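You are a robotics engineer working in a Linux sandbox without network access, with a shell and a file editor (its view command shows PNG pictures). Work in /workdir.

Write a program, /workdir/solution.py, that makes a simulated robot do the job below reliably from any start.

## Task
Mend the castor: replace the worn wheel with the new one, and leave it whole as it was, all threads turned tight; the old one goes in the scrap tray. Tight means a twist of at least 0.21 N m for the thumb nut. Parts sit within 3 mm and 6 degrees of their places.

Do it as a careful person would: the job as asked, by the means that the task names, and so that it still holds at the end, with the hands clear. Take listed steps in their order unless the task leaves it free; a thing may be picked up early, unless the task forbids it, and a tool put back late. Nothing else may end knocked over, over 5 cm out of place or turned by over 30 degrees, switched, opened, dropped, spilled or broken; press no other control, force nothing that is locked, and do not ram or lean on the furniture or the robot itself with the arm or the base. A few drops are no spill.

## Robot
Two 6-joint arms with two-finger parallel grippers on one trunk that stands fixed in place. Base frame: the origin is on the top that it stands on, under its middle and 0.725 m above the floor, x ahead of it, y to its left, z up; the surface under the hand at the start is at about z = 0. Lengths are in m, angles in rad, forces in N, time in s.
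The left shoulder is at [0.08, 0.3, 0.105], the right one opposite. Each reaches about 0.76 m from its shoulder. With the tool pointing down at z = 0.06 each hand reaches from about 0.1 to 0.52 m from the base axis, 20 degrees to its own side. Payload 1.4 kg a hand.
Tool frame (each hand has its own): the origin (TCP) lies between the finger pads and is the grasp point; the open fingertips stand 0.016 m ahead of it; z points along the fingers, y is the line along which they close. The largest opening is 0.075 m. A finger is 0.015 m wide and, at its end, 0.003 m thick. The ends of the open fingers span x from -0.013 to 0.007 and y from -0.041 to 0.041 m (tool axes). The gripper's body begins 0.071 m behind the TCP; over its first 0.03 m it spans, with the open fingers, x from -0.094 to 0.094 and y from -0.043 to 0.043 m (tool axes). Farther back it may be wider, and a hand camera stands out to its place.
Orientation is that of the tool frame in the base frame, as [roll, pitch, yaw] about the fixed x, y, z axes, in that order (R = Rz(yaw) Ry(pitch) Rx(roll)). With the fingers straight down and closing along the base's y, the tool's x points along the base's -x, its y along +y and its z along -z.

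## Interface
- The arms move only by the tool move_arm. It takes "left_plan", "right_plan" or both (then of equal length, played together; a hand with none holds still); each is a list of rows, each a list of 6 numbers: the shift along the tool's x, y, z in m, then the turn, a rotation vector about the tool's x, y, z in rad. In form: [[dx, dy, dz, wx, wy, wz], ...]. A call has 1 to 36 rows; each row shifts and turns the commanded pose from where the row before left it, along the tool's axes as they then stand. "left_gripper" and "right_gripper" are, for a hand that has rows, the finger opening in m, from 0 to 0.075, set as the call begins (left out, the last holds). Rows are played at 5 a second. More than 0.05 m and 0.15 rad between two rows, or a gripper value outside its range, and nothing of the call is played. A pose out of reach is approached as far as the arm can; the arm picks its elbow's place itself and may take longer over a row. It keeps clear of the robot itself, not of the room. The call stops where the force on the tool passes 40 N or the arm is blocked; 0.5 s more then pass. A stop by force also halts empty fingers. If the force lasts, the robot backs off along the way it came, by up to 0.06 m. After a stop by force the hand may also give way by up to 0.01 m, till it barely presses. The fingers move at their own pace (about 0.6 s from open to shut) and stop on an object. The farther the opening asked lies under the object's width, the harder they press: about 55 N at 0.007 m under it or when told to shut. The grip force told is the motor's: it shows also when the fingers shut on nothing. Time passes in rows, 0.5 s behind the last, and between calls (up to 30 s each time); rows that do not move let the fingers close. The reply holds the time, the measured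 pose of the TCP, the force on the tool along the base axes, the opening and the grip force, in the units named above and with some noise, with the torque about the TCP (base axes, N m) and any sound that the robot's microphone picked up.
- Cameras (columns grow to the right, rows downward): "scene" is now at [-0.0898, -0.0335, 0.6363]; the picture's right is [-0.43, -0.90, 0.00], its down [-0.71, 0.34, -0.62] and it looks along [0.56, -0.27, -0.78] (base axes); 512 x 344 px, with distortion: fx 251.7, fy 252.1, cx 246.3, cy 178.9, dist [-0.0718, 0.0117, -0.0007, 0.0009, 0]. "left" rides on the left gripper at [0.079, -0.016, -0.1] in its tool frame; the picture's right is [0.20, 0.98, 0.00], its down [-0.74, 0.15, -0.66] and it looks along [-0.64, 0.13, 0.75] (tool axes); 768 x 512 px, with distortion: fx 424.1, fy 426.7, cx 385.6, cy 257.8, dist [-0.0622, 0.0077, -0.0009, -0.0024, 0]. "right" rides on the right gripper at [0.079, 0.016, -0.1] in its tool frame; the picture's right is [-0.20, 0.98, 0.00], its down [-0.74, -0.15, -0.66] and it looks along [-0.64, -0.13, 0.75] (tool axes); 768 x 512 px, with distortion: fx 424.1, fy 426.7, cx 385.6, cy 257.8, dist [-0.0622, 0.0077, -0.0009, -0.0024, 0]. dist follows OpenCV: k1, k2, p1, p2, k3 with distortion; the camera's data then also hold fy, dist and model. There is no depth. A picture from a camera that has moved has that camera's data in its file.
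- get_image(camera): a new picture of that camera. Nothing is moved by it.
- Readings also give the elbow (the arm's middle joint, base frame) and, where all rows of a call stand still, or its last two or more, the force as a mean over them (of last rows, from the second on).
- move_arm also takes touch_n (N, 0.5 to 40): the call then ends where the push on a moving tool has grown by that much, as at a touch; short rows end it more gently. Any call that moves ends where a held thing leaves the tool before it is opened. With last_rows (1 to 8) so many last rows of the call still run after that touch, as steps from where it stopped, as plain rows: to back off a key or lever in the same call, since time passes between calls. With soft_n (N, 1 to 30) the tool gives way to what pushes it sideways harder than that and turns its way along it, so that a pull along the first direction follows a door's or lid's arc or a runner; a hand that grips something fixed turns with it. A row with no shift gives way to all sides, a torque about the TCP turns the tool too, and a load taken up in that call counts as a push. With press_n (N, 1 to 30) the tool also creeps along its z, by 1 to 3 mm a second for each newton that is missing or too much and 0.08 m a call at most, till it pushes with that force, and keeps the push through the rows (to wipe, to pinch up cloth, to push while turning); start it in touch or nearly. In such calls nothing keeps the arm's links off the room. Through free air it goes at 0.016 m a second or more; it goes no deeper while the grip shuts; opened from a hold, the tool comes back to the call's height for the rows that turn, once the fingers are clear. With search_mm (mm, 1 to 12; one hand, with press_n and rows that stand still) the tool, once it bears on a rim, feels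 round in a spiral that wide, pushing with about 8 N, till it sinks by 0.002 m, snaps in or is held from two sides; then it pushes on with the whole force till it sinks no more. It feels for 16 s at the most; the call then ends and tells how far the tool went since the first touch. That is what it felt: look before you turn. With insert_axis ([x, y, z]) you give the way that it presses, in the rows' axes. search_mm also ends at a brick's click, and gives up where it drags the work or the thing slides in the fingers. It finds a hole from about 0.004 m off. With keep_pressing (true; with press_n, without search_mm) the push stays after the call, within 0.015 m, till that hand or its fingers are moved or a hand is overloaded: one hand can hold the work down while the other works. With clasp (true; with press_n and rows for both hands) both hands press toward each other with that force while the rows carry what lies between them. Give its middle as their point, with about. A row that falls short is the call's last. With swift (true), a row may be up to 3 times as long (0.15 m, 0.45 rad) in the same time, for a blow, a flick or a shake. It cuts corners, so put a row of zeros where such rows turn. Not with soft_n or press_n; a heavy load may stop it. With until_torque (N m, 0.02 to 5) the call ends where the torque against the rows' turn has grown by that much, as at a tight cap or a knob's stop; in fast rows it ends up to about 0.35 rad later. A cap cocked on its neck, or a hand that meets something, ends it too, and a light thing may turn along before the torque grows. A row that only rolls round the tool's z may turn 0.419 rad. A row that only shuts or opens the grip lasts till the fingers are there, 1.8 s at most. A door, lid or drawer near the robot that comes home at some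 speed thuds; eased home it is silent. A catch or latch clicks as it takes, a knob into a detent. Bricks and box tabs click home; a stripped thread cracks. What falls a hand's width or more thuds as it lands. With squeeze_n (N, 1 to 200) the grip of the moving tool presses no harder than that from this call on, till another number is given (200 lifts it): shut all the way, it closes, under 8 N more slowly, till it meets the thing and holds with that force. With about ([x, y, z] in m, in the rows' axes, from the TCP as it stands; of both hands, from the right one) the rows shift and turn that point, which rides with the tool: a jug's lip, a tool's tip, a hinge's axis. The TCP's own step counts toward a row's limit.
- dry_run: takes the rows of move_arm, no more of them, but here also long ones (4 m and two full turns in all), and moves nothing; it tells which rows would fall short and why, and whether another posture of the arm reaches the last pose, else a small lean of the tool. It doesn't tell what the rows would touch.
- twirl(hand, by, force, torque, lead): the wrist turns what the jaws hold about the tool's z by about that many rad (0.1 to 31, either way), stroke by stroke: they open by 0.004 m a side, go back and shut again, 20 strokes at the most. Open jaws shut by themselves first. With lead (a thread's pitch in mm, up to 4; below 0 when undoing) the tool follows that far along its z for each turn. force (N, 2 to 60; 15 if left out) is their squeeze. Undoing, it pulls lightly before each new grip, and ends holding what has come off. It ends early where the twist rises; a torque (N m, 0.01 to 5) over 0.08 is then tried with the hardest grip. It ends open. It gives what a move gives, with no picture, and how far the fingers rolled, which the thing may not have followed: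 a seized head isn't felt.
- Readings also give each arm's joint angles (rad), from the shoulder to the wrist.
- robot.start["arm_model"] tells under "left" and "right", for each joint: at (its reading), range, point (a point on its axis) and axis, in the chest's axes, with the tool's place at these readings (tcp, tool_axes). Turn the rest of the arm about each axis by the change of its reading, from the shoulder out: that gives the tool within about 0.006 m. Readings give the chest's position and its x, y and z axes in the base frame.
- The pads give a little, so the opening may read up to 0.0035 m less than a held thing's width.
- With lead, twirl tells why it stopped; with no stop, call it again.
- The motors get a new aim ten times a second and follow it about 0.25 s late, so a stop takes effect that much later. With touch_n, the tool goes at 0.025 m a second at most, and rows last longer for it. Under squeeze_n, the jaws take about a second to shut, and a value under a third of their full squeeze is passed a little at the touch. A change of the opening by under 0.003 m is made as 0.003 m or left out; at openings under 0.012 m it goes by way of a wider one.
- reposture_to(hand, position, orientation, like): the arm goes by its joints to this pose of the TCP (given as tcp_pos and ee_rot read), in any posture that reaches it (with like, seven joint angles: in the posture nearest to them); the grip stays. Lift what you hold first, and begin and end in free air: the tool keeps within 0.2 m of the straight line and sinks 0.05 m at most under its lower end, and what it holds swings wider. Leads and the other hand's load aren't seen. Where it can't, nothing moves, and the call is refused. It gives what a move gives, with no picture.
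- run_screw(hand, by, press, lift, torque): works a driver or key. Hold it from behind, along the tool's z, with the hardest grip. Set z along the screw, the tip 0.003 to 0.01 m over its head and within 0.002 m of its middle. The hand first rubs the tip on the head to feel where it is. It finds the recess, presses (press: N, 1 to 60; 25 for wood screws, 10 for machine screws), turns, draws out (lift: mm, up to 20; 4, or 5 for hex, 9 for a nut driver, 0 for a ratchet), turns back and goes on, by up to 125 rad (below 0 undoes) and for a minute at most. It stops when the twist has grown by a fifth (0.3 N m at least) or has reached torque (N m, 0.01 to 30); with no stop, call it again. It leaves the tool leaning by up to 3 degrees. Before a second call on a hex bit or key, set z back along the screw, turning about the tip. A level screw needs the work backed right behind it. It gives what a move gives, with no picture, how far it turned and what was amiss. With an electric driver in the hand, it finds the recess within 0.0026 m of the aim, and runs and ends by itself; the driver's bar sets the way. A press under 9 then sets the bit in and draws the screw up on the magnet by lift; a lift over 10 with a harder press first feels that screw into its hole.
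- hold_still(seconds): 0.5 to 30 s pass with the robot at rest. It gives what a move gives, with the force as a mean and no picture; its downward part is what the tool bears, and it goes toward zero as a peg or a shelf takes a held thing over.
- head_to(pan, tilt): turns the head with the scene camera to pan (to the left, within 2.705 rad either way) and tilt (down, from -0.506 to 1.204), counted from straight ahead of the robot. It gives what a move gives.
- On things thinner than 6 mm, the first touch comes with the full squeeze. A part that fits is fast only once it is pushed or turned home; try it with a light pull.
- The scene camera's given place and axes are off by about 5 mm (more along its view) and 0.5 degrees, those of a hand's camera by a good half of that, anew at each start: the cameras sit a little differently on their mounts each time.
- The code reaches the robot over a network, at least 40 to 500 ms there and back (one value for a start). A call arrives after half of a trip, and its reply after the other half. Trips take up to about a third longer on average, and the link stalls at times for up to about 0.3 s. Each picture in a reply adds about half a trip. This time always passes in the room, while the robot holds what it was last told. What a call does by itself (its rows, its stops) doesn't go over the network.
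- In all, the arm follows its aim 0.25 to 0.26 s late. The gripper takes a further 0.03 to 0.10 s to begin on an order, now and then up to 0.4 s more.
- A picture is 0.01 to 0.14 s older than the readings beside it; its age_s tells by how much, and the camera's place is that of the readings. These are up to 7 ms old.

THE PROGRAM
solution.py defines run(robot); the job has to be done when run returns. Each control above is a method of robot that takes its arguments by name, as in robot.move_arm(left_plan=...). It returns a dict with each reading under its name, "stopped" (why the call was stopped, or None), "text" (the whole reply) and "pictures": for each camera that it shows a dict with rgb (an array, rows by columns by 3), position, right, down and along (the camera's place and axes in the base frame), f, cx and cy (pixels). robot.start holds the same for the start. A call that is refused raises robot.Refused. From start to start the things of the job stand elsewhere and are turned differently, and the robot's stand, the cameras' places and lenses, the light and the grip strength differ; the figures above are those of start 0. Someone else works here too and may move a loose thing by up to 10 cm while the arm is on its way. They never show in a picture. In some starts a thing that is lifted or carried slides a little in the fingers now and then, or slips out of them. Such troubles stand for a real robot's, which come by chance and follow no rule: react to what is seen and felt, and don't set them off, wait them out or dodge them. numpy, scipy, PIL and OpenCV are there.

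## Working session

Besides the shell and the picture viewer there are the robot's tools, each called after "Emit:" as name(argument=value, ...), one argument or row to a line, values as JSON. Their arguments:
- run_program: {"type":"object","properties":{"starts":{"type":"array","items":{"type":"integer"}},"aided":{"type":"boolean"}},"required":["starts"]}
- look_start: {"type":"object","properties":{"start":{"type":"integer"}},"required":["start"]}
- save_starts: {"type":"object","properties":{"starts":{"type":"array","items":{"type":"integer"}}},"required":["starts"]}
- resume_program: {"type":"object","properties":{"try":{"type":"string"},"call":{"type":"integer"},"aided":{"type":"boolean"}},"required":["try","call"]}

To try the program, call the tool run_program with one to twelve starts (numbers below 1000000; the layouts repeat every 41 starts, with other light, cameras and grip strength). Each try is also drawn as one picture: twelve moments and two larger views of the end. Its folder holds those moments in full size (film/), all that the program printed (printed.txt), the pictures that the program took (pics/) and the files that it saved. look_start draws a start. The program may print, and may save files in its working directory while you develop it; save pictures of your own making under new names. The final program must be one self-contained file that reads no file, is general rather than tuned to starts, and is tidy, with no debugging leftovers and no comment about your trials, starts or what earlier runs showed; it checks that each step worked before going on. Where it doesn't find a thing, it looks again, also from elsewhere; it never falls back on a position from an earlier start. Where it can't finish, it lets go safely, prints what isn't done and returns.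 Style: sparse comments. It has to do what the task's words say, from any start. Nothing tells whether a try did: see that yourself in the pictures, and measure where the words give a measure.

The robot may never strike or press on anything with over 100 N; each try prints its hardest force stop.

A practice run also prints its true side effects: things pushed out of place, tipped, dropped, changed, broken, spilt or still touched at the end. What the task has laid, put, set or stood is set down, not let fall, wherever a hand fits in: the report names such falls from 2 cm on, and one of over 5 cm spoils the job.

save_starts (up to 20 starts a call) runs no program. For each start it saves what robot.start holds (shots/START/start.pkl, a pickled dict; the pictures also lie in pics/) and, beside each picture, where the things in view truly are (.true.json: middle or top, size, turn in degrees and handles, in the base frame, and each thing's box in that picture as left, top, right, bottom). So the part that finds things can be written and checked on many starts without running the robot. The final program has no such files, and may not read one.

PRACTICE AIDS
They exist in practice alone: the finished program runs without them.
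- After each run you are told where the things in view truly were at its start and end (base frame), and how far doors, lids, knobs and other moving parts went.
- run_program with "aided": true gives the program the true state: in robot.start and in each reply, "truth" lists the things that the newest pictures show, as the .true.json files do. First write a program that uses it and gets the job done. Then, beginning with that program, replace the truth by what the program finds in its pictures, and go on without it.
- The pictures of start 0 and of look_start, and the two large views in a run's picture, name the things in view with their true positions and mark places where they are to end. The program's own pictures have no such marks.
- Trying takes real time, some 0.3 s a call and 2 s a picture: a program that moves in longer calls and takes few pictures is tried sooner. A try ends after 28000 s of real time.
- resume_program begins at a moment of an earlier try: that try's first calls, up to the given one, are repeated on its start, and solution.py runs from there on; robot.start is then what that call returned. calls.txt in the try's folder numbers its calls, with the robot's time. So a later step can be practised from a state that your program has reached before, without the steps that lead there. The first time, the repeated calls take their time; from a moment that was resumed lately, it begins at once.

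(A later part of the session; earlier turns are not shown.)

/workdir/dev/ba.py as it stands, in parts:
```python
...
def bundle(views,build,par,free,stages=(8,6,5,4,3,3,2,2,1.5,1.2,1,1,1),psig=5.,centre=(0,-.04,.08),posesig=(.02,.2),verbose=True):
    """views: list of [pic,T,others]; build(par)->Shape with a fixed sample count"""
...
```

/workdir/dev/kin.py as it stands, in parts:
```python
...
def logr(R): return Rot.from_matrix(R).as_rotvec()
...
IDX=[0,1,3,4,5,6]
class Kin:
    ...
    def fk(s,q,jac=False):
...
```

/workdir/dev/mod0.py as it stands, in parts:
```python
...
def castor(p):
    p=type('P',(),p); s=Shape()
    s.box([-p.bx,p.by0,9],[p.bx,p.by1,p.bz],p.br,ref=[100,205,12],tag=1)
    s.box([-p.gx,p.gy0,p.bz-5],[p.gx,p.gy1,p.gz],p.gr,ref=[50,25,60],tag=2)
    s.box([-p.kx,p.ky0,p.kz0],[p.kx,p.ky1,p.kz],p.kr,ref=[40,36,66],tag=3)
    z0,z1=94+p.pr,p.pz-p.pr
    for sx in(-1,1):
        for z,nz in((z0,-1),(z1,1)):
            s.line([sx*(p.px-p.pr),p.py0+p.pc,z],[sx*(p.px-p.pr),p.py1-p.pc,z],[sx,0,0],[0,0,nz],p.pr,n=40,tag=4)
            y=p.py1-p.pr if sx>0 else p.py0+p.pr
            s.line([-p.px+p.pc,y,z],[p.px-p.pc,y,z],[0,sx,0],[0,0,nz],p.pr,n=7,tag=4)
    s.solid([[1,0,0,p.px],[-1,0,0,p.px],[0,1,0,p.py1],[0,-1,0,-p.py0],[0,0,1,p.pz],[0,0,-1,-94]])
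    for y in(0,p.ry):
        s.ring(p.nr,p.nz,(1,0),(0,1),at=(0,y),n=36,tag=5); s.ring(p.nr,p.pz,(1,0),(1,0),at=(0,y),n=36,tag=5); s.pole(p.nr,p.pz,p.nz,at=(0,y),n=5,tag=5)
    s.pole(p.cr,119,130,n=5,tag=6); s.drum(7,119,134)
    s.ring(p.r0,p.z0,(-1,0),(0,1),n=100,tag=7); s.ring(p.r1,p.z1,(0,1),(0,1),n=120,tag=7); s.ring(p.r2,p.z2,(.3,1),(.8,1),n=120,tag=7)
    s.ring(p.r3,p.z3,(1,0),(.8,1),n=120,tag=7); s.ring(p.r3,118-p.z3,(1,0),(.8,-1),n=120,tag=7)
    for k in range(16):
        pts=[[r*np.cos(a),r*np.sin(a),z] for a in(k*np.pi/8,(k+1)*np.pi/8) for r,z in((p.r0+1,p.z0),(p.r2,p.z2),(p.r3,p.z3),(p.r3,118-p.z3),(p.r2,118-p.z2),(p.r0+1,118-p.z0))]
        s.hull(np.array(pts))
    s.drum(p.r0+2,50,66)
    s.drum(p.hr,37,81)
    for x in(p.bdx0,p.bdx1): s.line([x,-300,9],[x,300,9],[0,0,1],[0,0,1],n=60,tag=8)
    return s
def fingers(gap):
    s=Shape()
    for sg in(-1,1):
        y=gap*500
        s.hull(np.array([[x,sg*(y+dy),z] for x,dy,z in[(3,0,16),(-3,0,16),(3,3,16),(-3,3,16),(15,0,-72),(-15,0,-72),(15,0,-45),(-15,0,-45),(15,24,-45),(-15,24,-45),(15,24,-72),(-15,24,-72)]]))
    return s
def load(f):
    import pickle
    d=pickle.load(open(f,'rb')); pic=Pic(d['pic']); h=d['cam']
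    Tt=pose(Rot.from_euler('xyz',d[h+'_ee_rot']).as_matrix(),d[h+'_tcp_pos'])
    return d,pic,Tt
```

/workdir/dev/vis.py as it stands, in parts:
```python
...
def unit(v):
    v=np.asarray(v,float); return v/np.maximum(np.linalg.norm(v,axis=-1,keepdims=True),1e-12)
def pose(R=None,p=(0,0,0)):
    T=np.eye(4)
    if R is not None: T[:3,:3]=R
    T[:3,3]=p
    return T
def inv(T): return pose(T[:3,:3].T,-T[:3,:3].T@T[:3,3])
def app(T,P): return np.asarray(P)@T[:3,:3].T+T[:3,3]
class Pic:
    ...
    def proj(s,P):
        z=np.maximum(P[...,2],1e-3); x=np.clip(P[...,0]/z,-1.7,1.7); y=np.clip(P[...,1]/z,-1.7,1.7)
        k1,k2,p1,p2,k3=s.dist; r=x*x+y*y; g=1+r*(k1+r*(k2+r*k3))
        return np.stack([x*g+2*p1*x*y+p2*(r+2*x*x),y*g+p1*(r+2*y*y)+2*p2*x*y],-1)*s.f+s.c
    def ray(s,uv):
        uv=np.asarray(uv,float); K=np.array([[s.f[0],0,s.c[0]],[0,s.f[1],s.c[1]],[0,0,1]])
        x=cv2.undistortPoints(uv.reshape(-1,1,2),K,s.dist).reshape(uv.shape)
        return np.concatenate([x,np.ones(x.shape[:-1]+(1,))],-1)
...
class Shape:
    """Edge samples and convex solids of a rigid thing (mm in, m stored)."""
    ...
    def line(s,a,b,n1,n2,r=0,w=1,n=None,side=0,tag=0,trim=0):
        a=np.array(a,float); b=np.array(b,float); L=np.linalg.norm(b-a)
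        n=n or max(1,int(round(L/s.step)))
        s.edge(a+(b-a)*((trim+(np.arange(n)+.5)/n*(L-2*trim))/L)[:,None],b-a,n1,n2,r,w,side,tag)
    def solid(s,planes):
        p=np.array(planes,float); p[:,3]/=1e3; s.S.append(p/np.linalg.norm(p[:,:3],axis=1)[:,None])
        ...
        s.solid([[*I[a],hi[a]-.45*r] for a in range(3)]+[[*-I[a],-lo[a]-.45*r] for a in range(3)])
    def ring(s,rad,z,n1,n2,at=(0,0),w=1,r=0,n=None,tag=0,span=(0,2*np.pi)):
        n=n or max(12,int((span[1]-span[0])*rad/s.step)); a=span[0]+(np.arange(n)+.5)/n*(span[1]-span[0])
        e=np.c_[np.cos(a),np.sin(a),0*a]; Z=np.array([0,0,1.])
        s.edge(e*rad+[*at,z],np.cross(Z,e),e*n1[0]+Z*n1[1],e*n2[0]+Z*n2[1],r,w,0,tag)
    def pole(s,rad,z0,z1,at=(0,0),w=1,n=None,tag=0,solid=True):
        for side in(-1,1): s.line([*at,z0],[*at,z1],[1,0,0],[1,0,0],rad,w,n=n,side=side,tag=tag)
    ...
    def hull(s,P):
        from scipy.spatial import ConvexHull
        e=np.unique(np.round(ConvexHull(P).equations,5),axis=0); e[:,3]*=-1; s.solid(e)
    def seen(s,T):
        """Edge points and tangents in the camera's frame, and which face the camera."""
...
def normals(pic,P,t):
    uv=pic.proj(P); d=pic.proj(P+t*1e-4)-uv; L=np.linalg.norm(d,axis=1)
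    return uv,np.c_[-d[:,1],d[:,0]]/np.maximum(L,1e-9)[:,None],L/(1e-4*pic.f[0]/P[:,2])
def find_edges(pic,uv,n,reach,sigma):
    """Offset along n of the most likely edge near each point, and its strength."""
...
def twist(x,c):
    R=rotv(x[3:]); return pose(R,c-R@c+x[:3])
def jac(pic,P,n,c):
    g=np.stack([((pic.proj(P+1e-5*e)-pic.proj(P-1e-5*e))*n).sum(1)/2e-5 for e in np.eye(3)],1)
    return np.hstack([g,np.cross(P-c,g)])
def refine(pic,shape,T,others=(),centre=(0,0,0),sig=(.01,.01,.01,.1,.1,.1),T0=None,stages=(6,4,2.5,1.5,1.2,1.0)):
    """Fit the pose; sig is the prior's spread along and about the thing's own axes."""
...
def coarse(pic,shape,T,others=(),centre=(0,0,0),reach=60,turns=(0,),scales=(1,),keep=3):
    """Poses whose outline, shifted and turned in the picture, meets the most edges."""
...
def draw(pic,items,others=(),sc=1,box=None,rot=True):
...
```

View /workdir/pics/m.png

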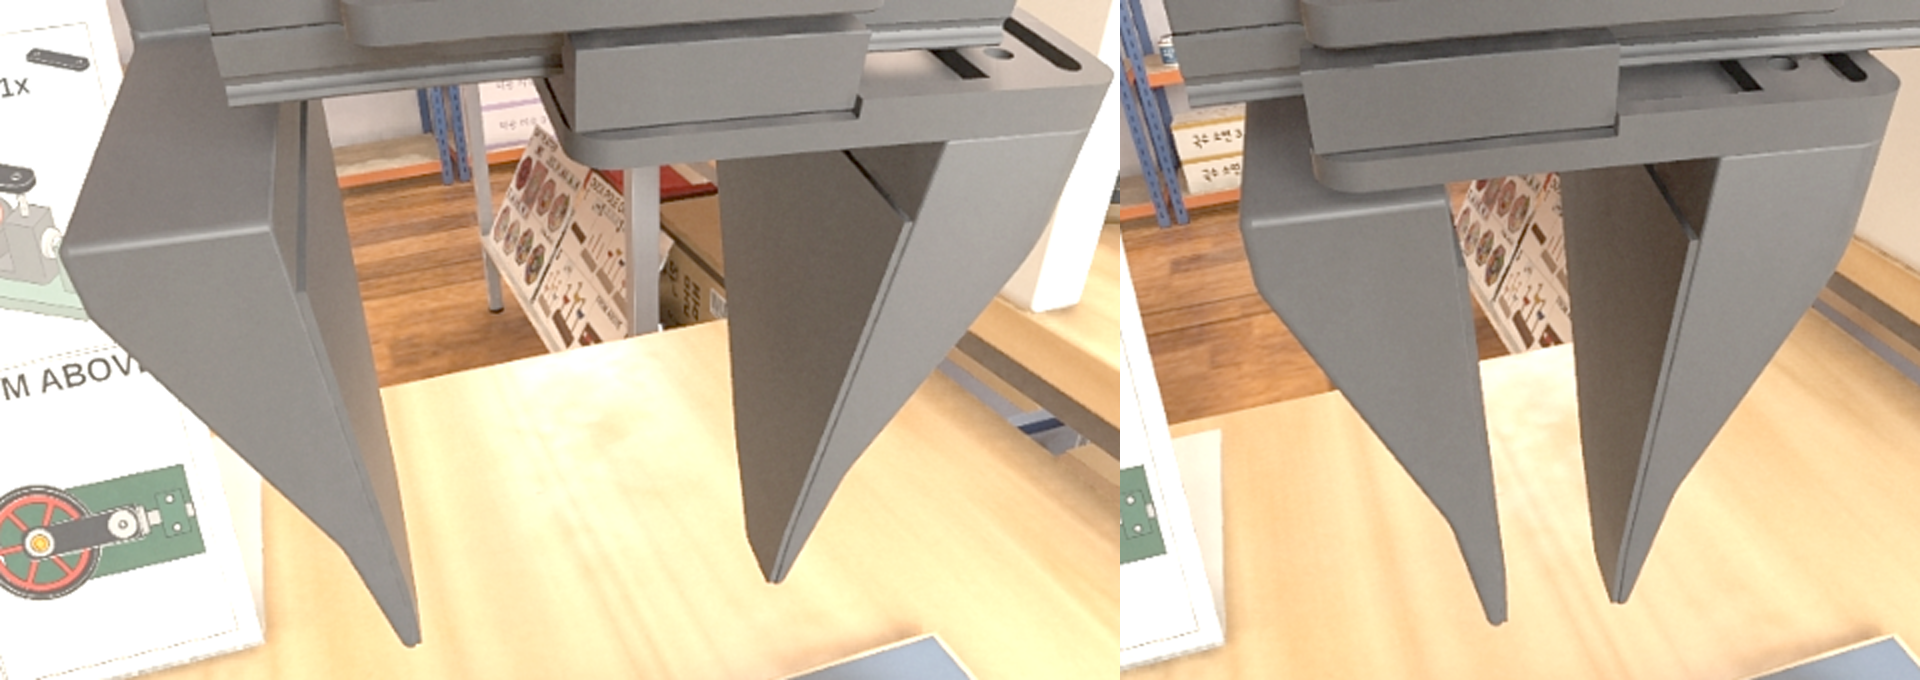

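```bash
cd /workdir; cat > dev/t5.py <<'E'
import sys,pickle; sys.path.insert(0,'dev')
from mod0 import *
d,pic,Tt=load('runs/005_start3/p011.pkl'); M=inv(Tt)@pic.T
def tri(obs):
    A=np.zeros((3,3));b=np.zeros(3)
    for gap,sg,(u,v) in obs:
        u=u/2+100 if gap==60 else (u-1120)/2+180; v=v/2
        r=unit(M[:3,:3]@pic.ray([767-u,511-v])); o=M[:3,3]-[0,sg*gap/2e3,0]
        r=r*[1,sg,1]; o=o*[1,sg,1]
        N=np.eye(3)-np.outer(r,r); A+=N; b+=N@o
    return np.round(np.linalg.solve(A,b)*1e3,1)
print('tip',tri([(60,1,(413,645)),(18,1,(1497,624)),(60,-1,(776,582)),(18,-1,(1617,602))]))
print('kink',tri([(60,1,(342,548)),(18,1,(1450,522)),(60,-1,(846,472)),(18,-1,(1674,492))]))
print('shoulder',tri([(60,1,(92,318)),(18,1,(1253,288)),(60,-1,(1030,255)),(18,-1,(1843,255))]))
print('outer corner',tri([(60,1,(63,250)),(18,1,(1243,225))]))
print('inner corner',tri([(60,1,(271,230)),(18,1,(1448,205))]))
print('pad top',tri([(60,1,(303,292)),(18,1,(1463,265)),(60,-1,(906,220)),(18,-1,(1692,240))]))
print('far tip',tri([(60,-1,(749,545)),(18,-1,(1597,565))]))
print('carriage corner',tri([(60,-1,(575,158)),(18,-1,(1322,185))]),tri([(60,-1,(1112,78)),(18,-1,(1899,85))]))
Ms={'left':[],'right':[]}
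import os
for i in os.listdir('shots'):
    s=pickle.load(open(f'shots/{i}/start.pkl','rb'))
    for h in Ms:
        Tt=pose(Rot.from_euler('xyz',s[h+'_ee_rot']).as_matrix(),s[h+'_tcp_pos']); p=s['pictures'][h]
        M=inv(Tt)@Pic(p).T; Ms[h].append(np.r_[M[:3,3]*1e3,M[:3,2],p['f'],p['cx'],p['cy'],p['dist'][0],p['age_s']])
np.set_printoptions(suppress=True,precision=3,linewidth=200)
for h in Ms: print(h,np.mean(Ms[h],0),np.std(Ms[h],0))
E
python3 dev/t5.py
```

```text
tip [19.  -3.7 -9.9]
kink [ 19.    0.9 -30.2]
shoulder [ 15.4  15.2 -57.4]
outer corner [ -1.   18.3 -56.7]
inner corner [  1.1  -1.8 -57.2]
pad top [ 19.6  -2.1 -62.2]
far tip [-9.1  6.7 20.1]
carriage corner [ -0.9 -28.  -59.9] [ -1.5  31.5 -63.9]
left [ 78.57  -16.277 -99.897  -0.643   0.133   0.754 424.1   385.6   257.8    -0.062   0.054] [0.601 0.615 0.147 0.001 0.001 0.001 0.    0.    0.    0.    0.031]
right [  78.716   16.109 -100.165   -0.643   -0.133    0.754  424.1    385.6    257.8     -0.062    0.051] [0.865 0.874 0.202 0.001 0.001 0.001 0.    0.    0.    0.    0.032]
```

```bash
cd /workdir; python3 - <<'E'
s=open('dev/t5.py').read()
s=s[:s.index("Ms={")]
s=s.replace("def tri(obs):","import sys\nM[1,3]+=float(sys.argv[1])/1e3\ndef tri(obs):")
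s+="print('single+',tri([(60,1,(413,645)),(18,1,(1497,624))]),'single-',tri([(60,-1,(776,582)),(18,-1,(1617,602))]))\n"
open('dev/t5.py','w').write(s)
E
python3 dev/t5.py 0 | tail -1; python3 dev/t5.py 5; python3 dev/t5.py 7
```

```text
single+ [-1.1 -5.2 20.9] single- [ 1.6  7.1 16.9]
tip [ 4.6  0.2 12.2]
kink [  4.5   6.  -13. ]
shoulder [  0.3  23.7 -47. ]
outer corner [ -1.   23.3 -56.7]
inner corner [  1.1   3.2 -57.2]
pad top [  5.3   2.2 -52.8]
far tip [-9.1  1.7 20.1]
carriage corner [ -0.9 -33.  -59.9] [ -1.5  26.5 -63.9]
single+ [-1.1 -0.2 20.9] single- [ 1.6  2.1 16.9]
tip [-1.1  1.7 21.1]
kink [-1.2  8.  -6.1]
shoulder [ -5.8  27.  -42.9]
outer corner [ -1.   25.3 -56.7]
inner corner [  1.1   5.2 -57.2]
pad top [ -0.5   3.9 -49. ]
far tip [-9.1 -0.3 20.1]
carriage corner [ -0.9 -35.  -59.9] [ -1.5  24.5 -63.9]
single+ [-1.1  1.8 20.9] single- [ 1.6  0.1 16.9]
```

```bash
cd /workdir; cat > dev/t6.py <<'E'
import sys,pickle,os; sys.path.insert(0,'dev')
from mod0 import *
FP=dict(tx=0,tz=19,tw=2.5,kx=0,ky=7,kz=-7,sx=0,sy=25,sz=-45,cx=0,cy=24,cz=-57,fx=-9,fz=19,gx=-25,gz=-30,ix=0)
def fshape(p,gap,cy):
    p=type('P',(),p); s=Shape(); X=[1,0,0]
    for sg in(-1,1):
        V=lambda x,y,z:np.array([x,sg*(gap*500+y),z])
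        for a,b,n in[(V(p.tx,p.tw,p.tz),V(p.kx,p.ky,p.kz),14),(V(p.kx,p.ky,p.kz),V(p.sx,p.sy,p.sz),30),(V(p.sx,p.sy,p.sz),V(p.cx,p.cy,p.cz),6),(V(p.tx,0,p.tz),V(p.tx,p.tw,p.tz),2)]:
            s.line(a,b,X,X,n=n,tag=1,trim=.7)
        if gap*500-sg*cy>8:
            s.line(V(p.fx,0,p.fz),V(p.gx,0,-30),X,X,n=30,tag=2,trim=1); s.line(V(p.tx,0,p.tz),V(p.fx,0,p.fz),X,X,n=6,tag=3,trim=1)
        s.line(V(p.tx,0,p.tz),V(p.ix,0,-45),X,X,n=25,tag=4,trim=2,w=.3)
    return s
def fba(sets,par,free,stages,prior=(.004,.006)):
    par=dict(par);p0=dict(par);nf=len(free)
    for sg in stages:
        data=[]
        for v in sets:
            Js=[];Jps=[];offs=[];ws=[]; T=v['T']; c=app(T,[0,0,0])
            for pic,gap in v['pics']:
                S=fshape(par,gap,v['cy']); P,t,_,_=S.seen(T); uv,n,L=normals(pic,P,t); off,st=find_edges(pic,uv,n,np.ceil(2*sg+.5),sg*1.3)
                Js.append(jac(pic,P,n,c)); offs.append(off); ws.append(st*S.E[:,13])
                Jps.append(np.stack([((pic.proj(fshape({**par,k:par[k]+.05},gap,v['cy']).seen(T)[0])-uv)*n).sum(1)/.05 for k in free],1) if nf else np.zeros((len(P),0)))
            # prior: camera shift and turn about the camera
            D=T@inv(v['T0']); e=np.r_[D[:3,3],logr(D[:3,:3])]; G=np.eye(6); G[:3,3:]=np.cross(np.eye(3),-c).T
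            data.append((np.vstack(Js),np.vstack(Jps),np.concatenate(offs),np.concatenate(ws),c,e,G))
        xp=np.zeros(nf); xs=[np.zeros(6) for v in sets]; W=np.diag([1/prior[0]**2]*3+[1/prior[1]**2]*3)
        for it in range(5):
            H=np.eye(nf)/25; b=np.array([p0[k]-par[k] for k in free])/25; keep=[]
            for (J,Jp,off,w,c,e,G),x in zip(data,xs):
                r=off-J@x-Jp@xp; ww=w/(1+(r/(0.6*sg))**2)**2/sg**2*4
                A=J.T@(J*ww[:,None])+G.T@W@G; B=J.T@(Jp*ww[:,None]); g=J.T@(ww*off)-G.T@W@e; Ai=np.linalg.inv(A)
                H+=Jp.T@(Jp*ww[:,None])-B.T@Ai@B; b+=Jp.T@(ww*off)-B.T@Ai@g; keep.append((Ai,B,g))
            xp=np.linalg.solve(H,b) if nf else xp; xs=[Ai@(g-B@xp) for Ai,B,g in keep]
        for k,x in zip(free,xp): par[k]+=x
        for v,x,dd in zip(sets,xs,data):
            v['T']=twist(x,dd[4])@v['T']; r=dd[2]-dd[0]@x-dd[1]@xp; v['score']=(dd[3]*np.exp(-.5*(r/.8)**2)).sum()/len(r)
    if nf: print(', '.join('%s=%.2f(%.2f)'%(k,par[k],s) for k,s in zip(free,np.sqrt(np.diag(np.linalg.inv(H))))))
    return par
if __name__=='__main__':
    pics=[]
    for k,g in zip((10,11,12,13,14),(.075,.06,.0451,.0299,.018)):
        d,pic,Tt=load('runs/005_start3/p%03d.pkl'%k); pics.append((pic,g))
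    T0=inv(pic.T)@Tt; ms=dict(pics=pics,T0=T0,T=T0@pose(p=[0,-.006,0]),cy=22)
    free=[k for k in FP if k!='gz']
    par=fba([ms],FP,free,(8,6,4,3,2,1.5,1,1)); print(ms['score'])
    sets=[ms]
    for i in range(41):
        s=pickle.load(open(f'shots/{i}/start.pkl','rb'))
        for h in('left','right'):
            Tt=pose(Rot.from_euler('xyz',s[h+'_ee_rot']).as_matrix(),s[h+'_tcp_pos']); pic=Pic(s['pictures'][h]); T0=inv(pic.T)@Tt
            cy=16 if h=='right' else -16; S=fshape(par,.075,cy)
            best=max((refine(pic,S,T1,sig=(.004,.004,.004,.01,.01,.01),T0=T0) for sc,T1 in coarse(pic,S,T0,reach=50,scales=(.92,.96,1,1.04,1.08))),key=lambda o:o[1]['hits'])
            pic._resp=None; pic.rgb=pic.rgb if i<2 else None
            sets.append(dict(pics=[(pic,.075)],T0=T0,T=best[0],cy=cy,h=h))
    par=fba(sets,par,free,(4,3,2,1.5,1,1,1))
    np.set_printoptions(suppress=True,precision=2,linewidth=200)
    for h in('left','right'):
        D=np.array([np.r_[(inv(v['T'])[:3,3]-inv(v['T0'])[:3,3])*1e3,np.degrees(logr(v['T'][:3,:3].T@v['T0'][:3,:3])),(inv(v['T0'])@v['T'])[:3,3]*1e3,v['score']] for v in sets if v.get('h')==h])
        print(h,D.mean(0),D.std(0),D[:,-1].min(),np.abs(D).max(0))
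    pickle.dump(par,open('dev/fpar.pk','wb'))
    ims=[draw(p,[(fshape(par,g,v['cy']),v['T'])],box=(0,0,768,400)) for v,(p,g) in[(ms,pics[1]),(ms,pics[4]),(sets[1],sets[1]['pics'][0]),(sets[4],sets[4]['pics'][0])]]
    cv2.imwrite('pics/m.png',np.vstack([np.hstack(ims[:2]),np.hstack(ims[2:])]))
E
time python3 dev/t6.py
```

```text
tx=2.56(1.78), tz=16.62(1.98), tw=2.97(0.05), kx=2.99(1.76), ky=7.71(0.07), kz=-11.00(1.98), sx=3.19(1.75), sy=22.79(0.13), sz=-47.06(1.99), cx=-0.91(2.62), cy=27.48(2.55), cz=-54.23(3.93), fx=-9.50(1.79), fz=15.99(1.99), gx=-44.06(2.14), ix=6.59(1.77)
0.66982372859924
tx=5.77(0.44), tz=15.31(0.43), tw=2.81(0.01), kx=6.78(0.43), ky=7.03(0.03), kz=-12.83(0.44), sx=7.26(0.44), sy=21.56(0.07), sz=-48.82(0.44), cx=0.67(3.06), cy=29.14(3.48), cz=-53.01(1.92), fx=-6.90(0.44), fz=15.06(0.44), gx=-39.76(0.53), ix=9.34(0.43)
left [-0.49 -0.21  0.06  0.07 -0.02 -0.02  0.51  0.31 -0.06  0.7 ] [2.51 2.11 2.57 0.18 0.18 0.15 2.58 2.2  2.56 0.01] 0.6612699601718552 [4.97 4.67 7.36 0.4  0.47 0.36 5.21 5.02 7.14 0.73]
right [ 0.02 -0.29  0.2  -0.19  0.01 -0.01 -0.03 -0.05 -0.26  0.69] [3.09 2.28 2.98 0.15 0.18 0.15 3.08 2.23 2.96 0.02] 0.645627687459068 [7.63 6.7  6.22 0.41 0.6  0.3  7.44 6.37 6.18 0.71]
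real	0m35.164s
user	0m32.664s
sys	0m2.651s
```

View /workdir/pics/m.png

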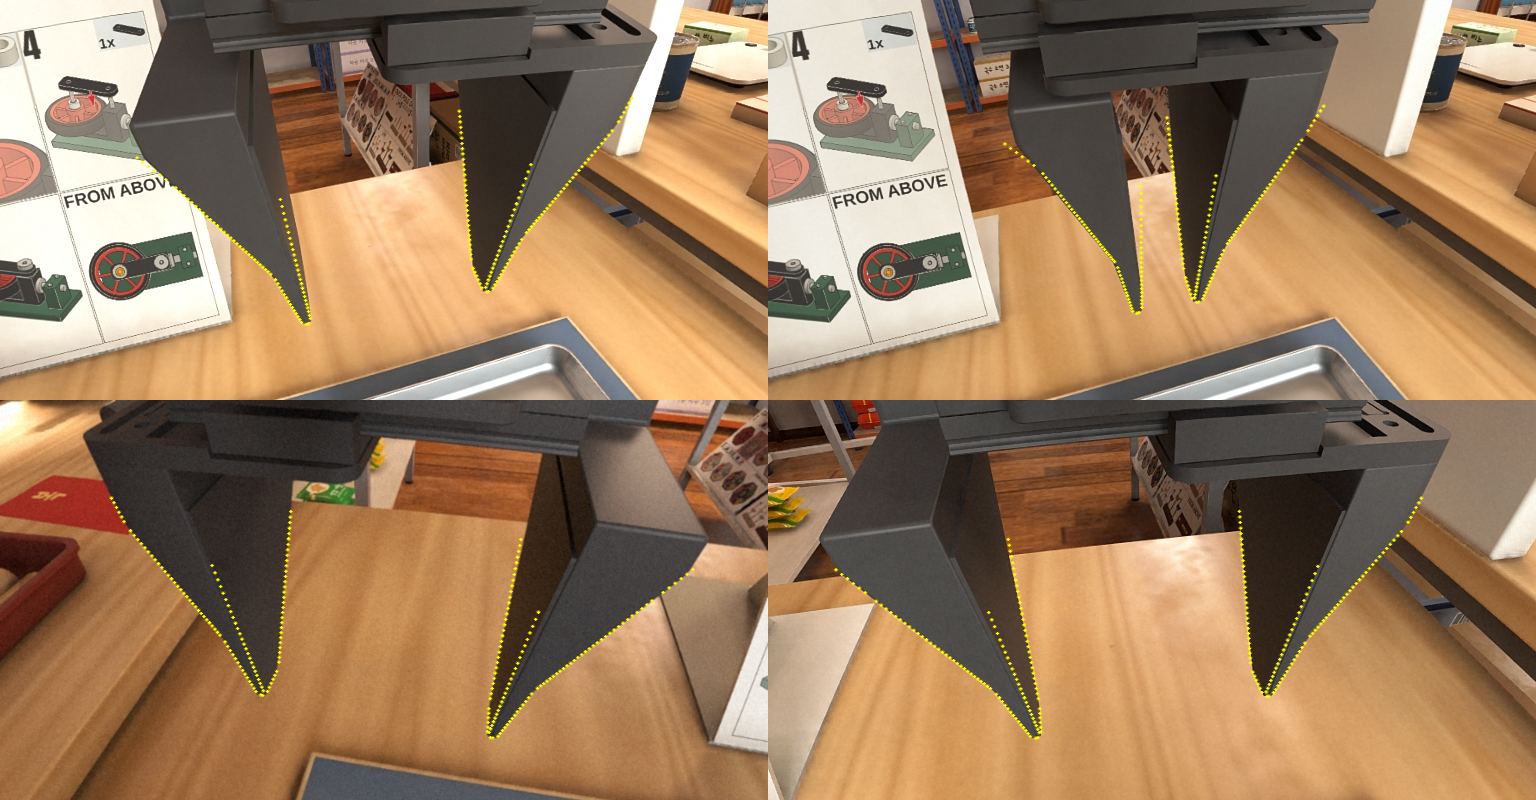

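```bash
cd /workdir; python3 - <<'E'
s=open('dev/mod0.py').read()
i=s.index("def fingers"); j=s.index("def load")
s=s[:i]+'''def finger_outline(gap):
    s=Shape(); X=[1,0,0]
    for sg in(-1,1):
        V=lambda x,y,z:np.array([x,sg*(gap*500+y),z])
        for a,b,n in[(V(5.77,2.81,15.31),V(6.78,7.03,-12.83),14),(V(6.78,7.03,-12.83),V(7.26,21.56,-48.82),30),(V(5.77,0,15.31),V(5.77,2.81,15.31),2),
                     (V(-6.9,0,15.06),V(-39.76,0,-30),30),(V(5.77,0,15.31),V(-6.9,0,15.06),6)]:
            s.line(a,b,X,X,n=n,trim=.7)
    return s
_F={}
def fingers(gap):
    key=round(gap,4)
    if key in _F: return _F[key]
    s=Shape()
    for sg in(-1,1):
        V=lambda L:np.array([[x,sg*(gap*500+y),z] for x,y,z in L])
        s.hull(V([(6,0,15.5),(6,2.9,15.5),(-7,0,15.3),(-7,2.9,15.3),(7,0,-13),(7,7.1,-13),(-27.5,0,-13),(-27.5,7.1,-13)]))
        s.hull(V([(7,0,-13),(7,7.1,-13),(-27.5,0,-13),(-27.5,7.1,-13),(7.5,0,-75),(7.5,23,-75),(7.5,22,-49),(-54,0,-49),(-54,22,-49),(-54,0,-75)]))
    s.hull(np.array([[x,y,z] for x in(-60,9) for y in(-70,70) for z in(-57,-90)]))
    _F[key]=s; return s
def mount(pic,Tt,gap=.075):
    S=finger_outline(gap); T0=inv(pic.T)@Tt
    return max((refine(pic,S,T1,centre=inv(T0)[:3,3],sig=(.004,.004,.004,.003,.003,.003),T0=T0) for sc,T1 in coarse(pic,S,T0,reach=50,scales=(.92,.96,1,1.04,1.08))),key=lambda o:o[1]['hits'])
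'''+s[j:]
s=s.replace("s.ring(p.r3,p.z3,(1,0),(.8,1),n=120,tag=7); s.ring(p.r3,118-p.z3,(1,0),(.8,-1),n=120,tag=7)","s.ring(p.r3-p.rt,p.z3,(1,0),(1,0),n=120,tag=9,r=p.rt,side=1);s.ring(p.r3-p.rt,p.z3,(1,0),(1,0),n=120,tag=9,r=p.rt,side=-1)")
s=s.replace("(p.r3,p.z3),(p.r3,118-p.z3),(p.r2,118-p.z2)","(p.r3-2,p.z3+2),(p.r3-2,p.z3-2),(p.r2-1,118-p.z2)")
open('dev/mod0.py','w').write(s)
s=open('dev/vis.py').read()
s=s.replace("span=(0,2*np.pi)):","span=(0,2*np.pi),side=0):").replace("r,w,0,tag)\n    def pole","r,w,side,tag)\n    def pole")
open('dev/vis.py','w').write(s)
E
cat > dev/t4.py <<'E'
import sys,pickle; sys.path.insert(0,'dev')
from mod0 import *
from ba import *
np.set_printoptions(suppress=True,precision=2,linewidth=200)
poses,par=pickle.load(open('dev/poses2.pk','rb')); views=[];meta=[]
Ms={'left':[],'right':[]}
for f,T in poses.items():
    d,pic,Tt=load(f); M,inf=mount(pic,Tt); pic._resp=None
    print(d['cam'],'%.2f'%inf['score'],(inv(inv(pic.T)@Tt)@M)[:3,3]*1e3,M[:3,3]*1e3)
    views.append([pic,T,[(fingers(.075),M,0.0015)]]); meta.append((d,Tt,M))
par.update(bx=50,by1=40,by0=-166,bz=19,br=1.5,gr=2.5,kz=94,r3=62.5,rt=9,z3=59)
free=[k for k in par if k not in('ry','nz','pr','gr','br','kr','pc','kz','hr')]
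par=bundle(views,castor,par,free,stages=(3,2,2,1.5,1,1))
par=bundle(views,castor,par,free+['gr','br','kr','pr'],stages=(1.5,1,1,1))
pickle.dump(({f:v[1] for f,v in zip(poses,views)},par),open('dev/poses3.pk','wb'))
C=castor(par); ims=[];out=[]
for v,(d,Tt,M) in zip(views,meta):
    pic,T2,oth=v
    Ttrue=pose(p=[.3,-.015,0])@inv(T2)@M
    print(np.round((Ttrue-Tt)[:3,3]*1e3,1),np.round(np.degrees(logr(Ttrue[:3,:3]@Tt[:3,:3].T)),1),d[d['cam']+'_joint angles'])
    ims.append(draw(pic,[(C,T2)],oth)); out.append((d['cam'],Tt,Ttrue,d[d['cam']+'_joint angles']))
pickle.dump(out,open('dev/he3.pk','wb'))
cv2.imwrite('pics/m.png',np.vstack([np.hstack([ims[1][200:],ims[8][200:]]),np.hstack([ims[10][200:],ims[20][200:]])]))
E
time python3 dev/t4.py
```

```text
right 0.78 [-5.08 -7.31  4.66] [ -4.86  -3.87 135.53]
right 0.78 [-5.66 -6.82  4.57] [ -4.81  -3.84 135.47]
right 0.79 [-3.88 -7.01  4.97] [ -4.9   -3.89 135.75]
right 0.80 [-4.9  -7.32  4.38] [ -4.87  -3.89 135.56]
right 0.78 [-6.12 -6.09  4.61] [ -4.82  -3.91 135.62]
right 0.81 [-5.33 -7.32  4.34] [ -4.84  -3.9  135.61]
right 0.84 [-5.2  -7.02  4.33] [ -4.87  -3.84 135.48]
right 0.84 [-4.88 -7.13  4.56] [ -4.85  -3.85 135.64]
right 0.81 [-4.5  -6.83  4.74] [ -4.87  -3.87 135.6 ]
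right 0.84 [-5.5  -6.85  4.34] [ -4.86  -3.91 135.53]
right 0.76 [-5.32 -6.88  4.5 ] [ -4.85  -3.85 135.51]
left 0.80 [ 3.1  -0.34  0.03] [ -0.39  -6.55 126.54]
left 0.87 [ 3.43 -0.96 -0.38] [ -0.47  -6.5  126.38]
left 0.85 [ 2.79  0.01 -0.18] [ -0.45  -6.57 126.34]
left 0.74 [ 2.9  -0.29 -0.1 ] [ -0.4   -6.51 126.48]
left 0.83 [ 2.89 -1.92 -0.25] [ -0.48  -6.47 126.35]
left 0.87 [ 3.34 -0.8  -0.29] [ -0.46  -6.49 126.39]
left 0.80 [ 2.95 -0.17 -0.06] [ -0.46  -6.54 126.44]
left 0.81 [ 2.88 -0.04 -0.07] [ -0.41  -6.5  126.44]
left 0.82 [ 2.83 -0.44 -0.37] [ -0.43  -6.52 126.51]
left 0.78 [ 2.74  0.01 -0.62] [ -0.41  -6.59 126.31]
left 0.79 [ 2.35 -0.07 -0.37] [ -0.44  -6.6  126.42]
inl by tag {1: 0.84, 2: 0.8, 3: 0.79, 4: 0.85, 5: 0.79, 6: 0.93, 7: 0.85, 8: 0.99, 9: 0.51}
bx=49.83(0.05), by1=39.14(0.19), by0=-165.04(0.18), bz=22.97(0.21), gx=23.95(0.05), gy0=-155.98(0.10), gy1=-128.50(0.10), gz=77.31(0.10), kx=19.05(0.05), ky0=-106.05(0.08), ky1=-72.15(0.07), kz0=31.47(0.18), px=17.04(0.03), py1=17.01(0.07), py0=-105.48(0.13), pz=104.21(0.06), nr=14.75(0.02), r0=43.82(0.02), z0=72.43(0.06), r1=50.97(0.03), z1=73.44(0.06), r2=55.50(0.05), z2=66.63(0.10), r3=62.51(0.05), z3=56.46(0.10), bdx0=-90.92(0.07), bdx1=130.89(0.10), cr=8.98(0.04), rt=11.64(0.36)
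inl by tag {1: 0.87, 2: 0.8, 3: 0.79, 4: 0.85, 5: 0.79, 6: 0.93, 7: 0.85, 8: 0.99, 9: 0.5}
bx=50.00(0.07), by1=39.01(0.19), by0=-164.75(0.18), bz=24.57(0.21), gx=23.93(0.10), gy0=-155.80(0.14), gy1=-128.35(0.13), gz=77.45(0.16), kx=19.04(0.08), ky0=-105.85(0.11), ky1=-72.13(0.08), kz0=31.93(0.21), px=17.02(0.05), py1=16.99(0.08), py0=-105.19(0.13), pz=104.30(0.07), nr=14.75(0.02), r0=43.79(0.02), z0=72.54(0.06), r1=50.94(0.03), z1=73.56(0.06), r2=55.47(0.05), z2=66.73(0.10), r3=62.45(0.05), z3=56.64(0.11), bdx0=-90.82(0.07), bdx1=131.09(0.10), cr=8.98(0.04), rt=11.68(0.36), gr=2.45(0.40), br=3.11(0.29), kr=1.61(0.30), pr=1.29(0.15)
[  0.2 -12.4  -1.7] [-2.   2.9 -5.6] [0.89, 0.218, 0.0, 1.258, 1.478, 1.58, 0.007]
[ 2.5 -9.3 -0.3] [-2.1  2.6 -5.6] [0.796, 0.267, 0.0, 1.337, 1.485, 1.569, 0.689]
[  0.2 -15.7  -2. ] [-2.2  2.6 -5.9] [0.881, 0.349, 0.0, 1.234, 1.477, 1.576, -0.688]
[  0.3 -12.1  -0.8] [-2.2  2.7 -5.5] [0.871, 0.492, 0.0, 1.026, 1.496, 1.573, -0.01]
[ 5.  -9.9 -1.8] [-2.1  3.  -5.5] [0.754, 0.386, 0.0, 1.206, 1.482, 1.56, 1.278]
[  3.9 -10.9  -0.6] [-2.   2.7 -5.9] [0.812, 0.503, 0.0, 1.03, 1.513, 1.562, 0.48]
[ -0.4 -11.5  -3.3] [-1.3  3.5 -5.4] [0.799, 0.396, 0.0, 0.941, 1.511, 1.578, 0.002]
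[ -0.1 -12.8  -5.3] [-1.4  3.9 -5.2] [0.88, 0.052, 0.0, 1.4, 1.278, 1.571, 0.002]
[  0.9 -13.8  -7.4] [-1.4  4.2 -4.9] [0.951, -0.157, 0.0, 1.836, 0.939, 1.567, -0.007]
[  2.6 -11.4  -1.9] [-2.3  2.9 -5.4] [0.932, 0.239, 0.0, 1.361, 1.358, 1.56, 0.613]
[ 1.6 -8.4  0.7] [-1.7  2.7 -5.9] [0.663, 0.236, 0.0, 1.405, 1.48, 1.56, 0.469]
[-0.9 -1.4 -3.2] [ 1.4 -1.9 -1.5] [1.059, 0.52, 0.0, 0.855, 1.466, 1.583, 0.005]
[ 1.1 -1.5 -2.8] [ 1.3 -1.7 -1.4] [1.134, 0.555, 0.0, 0.923, 1.494, 1.578, -0.709]
[-0.9 -0.4 -3.9] [ 1.8 -1.5 -1.6] [0.902, 0.609, 0.0, 0.841, 1.471, 1.553, 0.7]
[ 0.8 -0.3 -2.7] [ 1.4 -1.5 -1.4] [0.92, 0.55, 0.0, 0.942, 1.473, 1.569, 0.01]
[ 0.5 -1.8 -1.7] [ 1.3 -1.5 -1.5] [1.031, 0.454, 0.0, 1.107, 1.477, 1.587, -1.29]
[-0.3 -2.3 -1.5] [ 1.3 -1.5 -1.7] [0.988, 0.565, 0.0, 0.929, 1.534, 1.583, -0.648]
[-1.2 -1.9 -3.4] [ 1.5 -1.6 -1.6] [0.911, 0.553, 0.0, 0.719, 1.489, 1.569, 0.002]
[-1.5 -1.7 -3.7] [ 1.6 -2.  -1.5] [1.026, 0.37, 0.0, 1.011, 1.326, 1.573, 0.007]
[ 0.8 -0.1 -3.9] [ 1.6 -2.1 -1. ] [1.093, 0.143, 0.0, 1.532, 0.946, 1.574, 0.005]
[-1.  -0.3 -3. ] [ 1.5 -1.7 -1.8] [0.974, 0.332, 0.0, 1.246, 1.37, 1.564, 0.609]
[ 0.5 -0.  -4.3] [ 1.7 -1.8 -1.4] [0.995, 0.719, 0.0, 0.682, 1.48, 1.55, 0.801]
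real	0m22.772s
user	0m22.202s
sys	0m1.036s
```

View /workdir/pics/m.png

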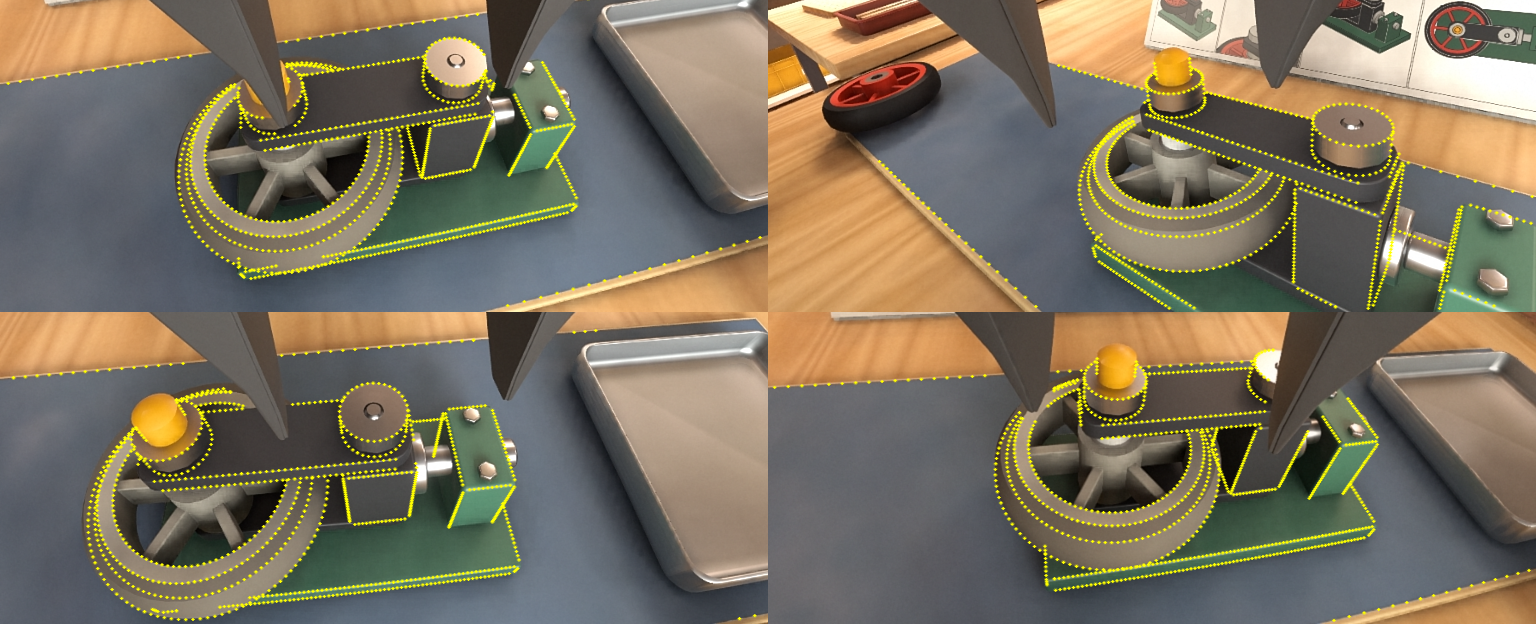

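```bash
cd /workdir; cat > dev/t7.py <<'E'
import sys,pickle; sys.path.insert(0,'dev')
from mod0 import *
np.set_printoptions(suppress=True,precision=2,linewidth=200)
s=pickle.load(open('shots/3/start.pkl','rb')); out=pickle.load(open('dev/he3.pk','rb'))
for h in('right','left'):
    K=Kin(s,h); A=[];b=[]
    for c,Tt,Tr,q in out:
        if c!=h: continue
        q=np.array(q)[IDX]; p,R,J=K.fk(q,True)
        print('fk-read',(p-Tt[:3,3])*1e3,np.degrees(logr(R@Tt[:3,:3].T)))
        e=np.r_[Tr[:3,3]-Tt[:3,3],logr(Tr[:3,:3]@Tt[:3,:3].T)]
        w=np.array([1,1,1,.15,.15,.15])
        A.append(w[:,None]*np.hstack([J,np.vstack([np.eye(3),np.zeros((3,3))]),np.vstack([R,np.zeros((3,3))])])); b.append(w*e)
    A=np.vstack(A);b=np.concatenate(b)
    for n in(6,9,12):
        reg=np.diag([1e-2]*6+[.05]*6)[:n,:n]
        x=np.linalg.lstsq(np.vstack([A[:,:n],reg]),np.r_[b,np.zeros(n)],rcond=None)[0]; r=(b-A[:,:n]@x).reshape(-1,6)
        print(h,n,np.degrees(x[:6]),x[6:]*1e3,'rms',r[:,:3].std(0)*1e3,np.degrees(r[:,3:].std(0)/.15),'mean',r[:,:3].mean(0)*1e3)
    print(np.hstack([r[:,:3]*1e3,np.degrees(r[:,3:]/.15)]))
E
python3 dev/t7.py | awk '!/fk-read/ || NR%4==1'
```

```text
fk-read [0.62 0.26 0.31] [ 0.07 -0.15 -0.11]
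fk-read [0.11 0.24 0.05] [-0.04  0.01 -0.02]
fk-read [-0.12  0.34 -0.46] [-0.04 -0.02 -0.05]
right 6 [-2.06  1.13 -0.98  3.18 -0.36  3.7 ] [] rms [1.12 1.46 1.15] [0.11 0.22 0.14] mean [0.33 0.08 0.08]
right 9 [-0.12 -0.18  0.26  3.34 -0.05  5.56] [13.17 -3.21 -1.76] rms [0.83 0.49 0.32] [0.16 0.09 0.14] mean [ 0. -0. -0.]
right 12 [-0.55  0.11  0.51  2.8  -0.12  5.12] [10.84 -2.39 -3.7   0.17  0.46 -4.74] rms [0.67 0.28 0.29] [0.13 0.1  0.14] mean [ 0. -0. -0.]
[[-0.31 -0.04  0.25 -0.08 -0.08 -0.  ]
 [-0.26  0.19 -0.03  0.06 -0.04  0.1 ]
 [ 0.41 -0.48 -0.72  0.09  0.03 -0.2 ]
 [-0.54  0.4   0.32 -0.06 -0.07  0.15]
 [-0.55  0.03 -0.17 -0.07  0.19  0.12]
 [ 1.59 -0.51  0.06  0.1  -0.13 -0.22]
 [-0.42  0.38  0.17 -0.   -0.02  0.05]
 [-0.32 -0.05  0.08 -0.14  0.06  0.01]
 [ 0.4   0.19 -0.19 -0.16  0.06  0.01]
 [-0.69 -0.07 -0.13 -0.16  0.02  0.12]
 [ 0.72 -0.04  0.34  0.29 -0.18 -0.22]]
fk-read [ 0.02  0.08 -0.38] [-0.02 -0.01 -0.01]
fk-read [-0.08  0.21 -0.28] [0.01 0.04 0.06]
left 6 [ 1.02  0.32  0.24 -0.22  2.02 -1.03] [] rms [1.06 0.48 0.56] [0.15 0.12 0.23] mean [-0.   -0.08  0.01]
left 9 [ 0.45 -0.24  0.47  0.13  1.89 -1.57] [-1.82 -4.55 -2.54] rms [0.92 0.58 0.51] [0.14 0.07 0.23] mean [-0. -0. -0.]
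left 12 [ 0.21 -0.04  0.32  0.08  1.83 -1.82] [-2.83 -4.92 -4.5  -0.1  -0.82 -2.7 ] rms [0.81 0.64 0.43] [0.13 0.06 0.24] mean [-0. -0. -0.]
[[-0.98 -0.27 -0.13 -0.01 -0.1  -0.07]
 [ 0.67  0.4  -0.9   0.03  0.09  0.31]
 [-0.15  0.25  0.18  0.19 -0.03 -0.04]
 [ 1.09  0.6   0.23 -0.17 -0.06  0.28]
 [ 0.53  0.21 -0.18 -0.05  0.02  0.35]
 [-0.38 -0.72  0.4  -0.11 -0.06  0.09]
 [-0.66 -1.15 -0.18 -0.2   0.03 -0.35]
 [-1.26 -0.94 -0.21  0.06 -0.1  -0.36]
 [ 0.9   0.31 -0.09  0.17 -0.03 -0.09]
 [-0.69  0.36  0.93 -0.01 -0.11 -0.15]
 [ 0.94  0.94 -0.05  0.19 -0.12  0.11]]
```

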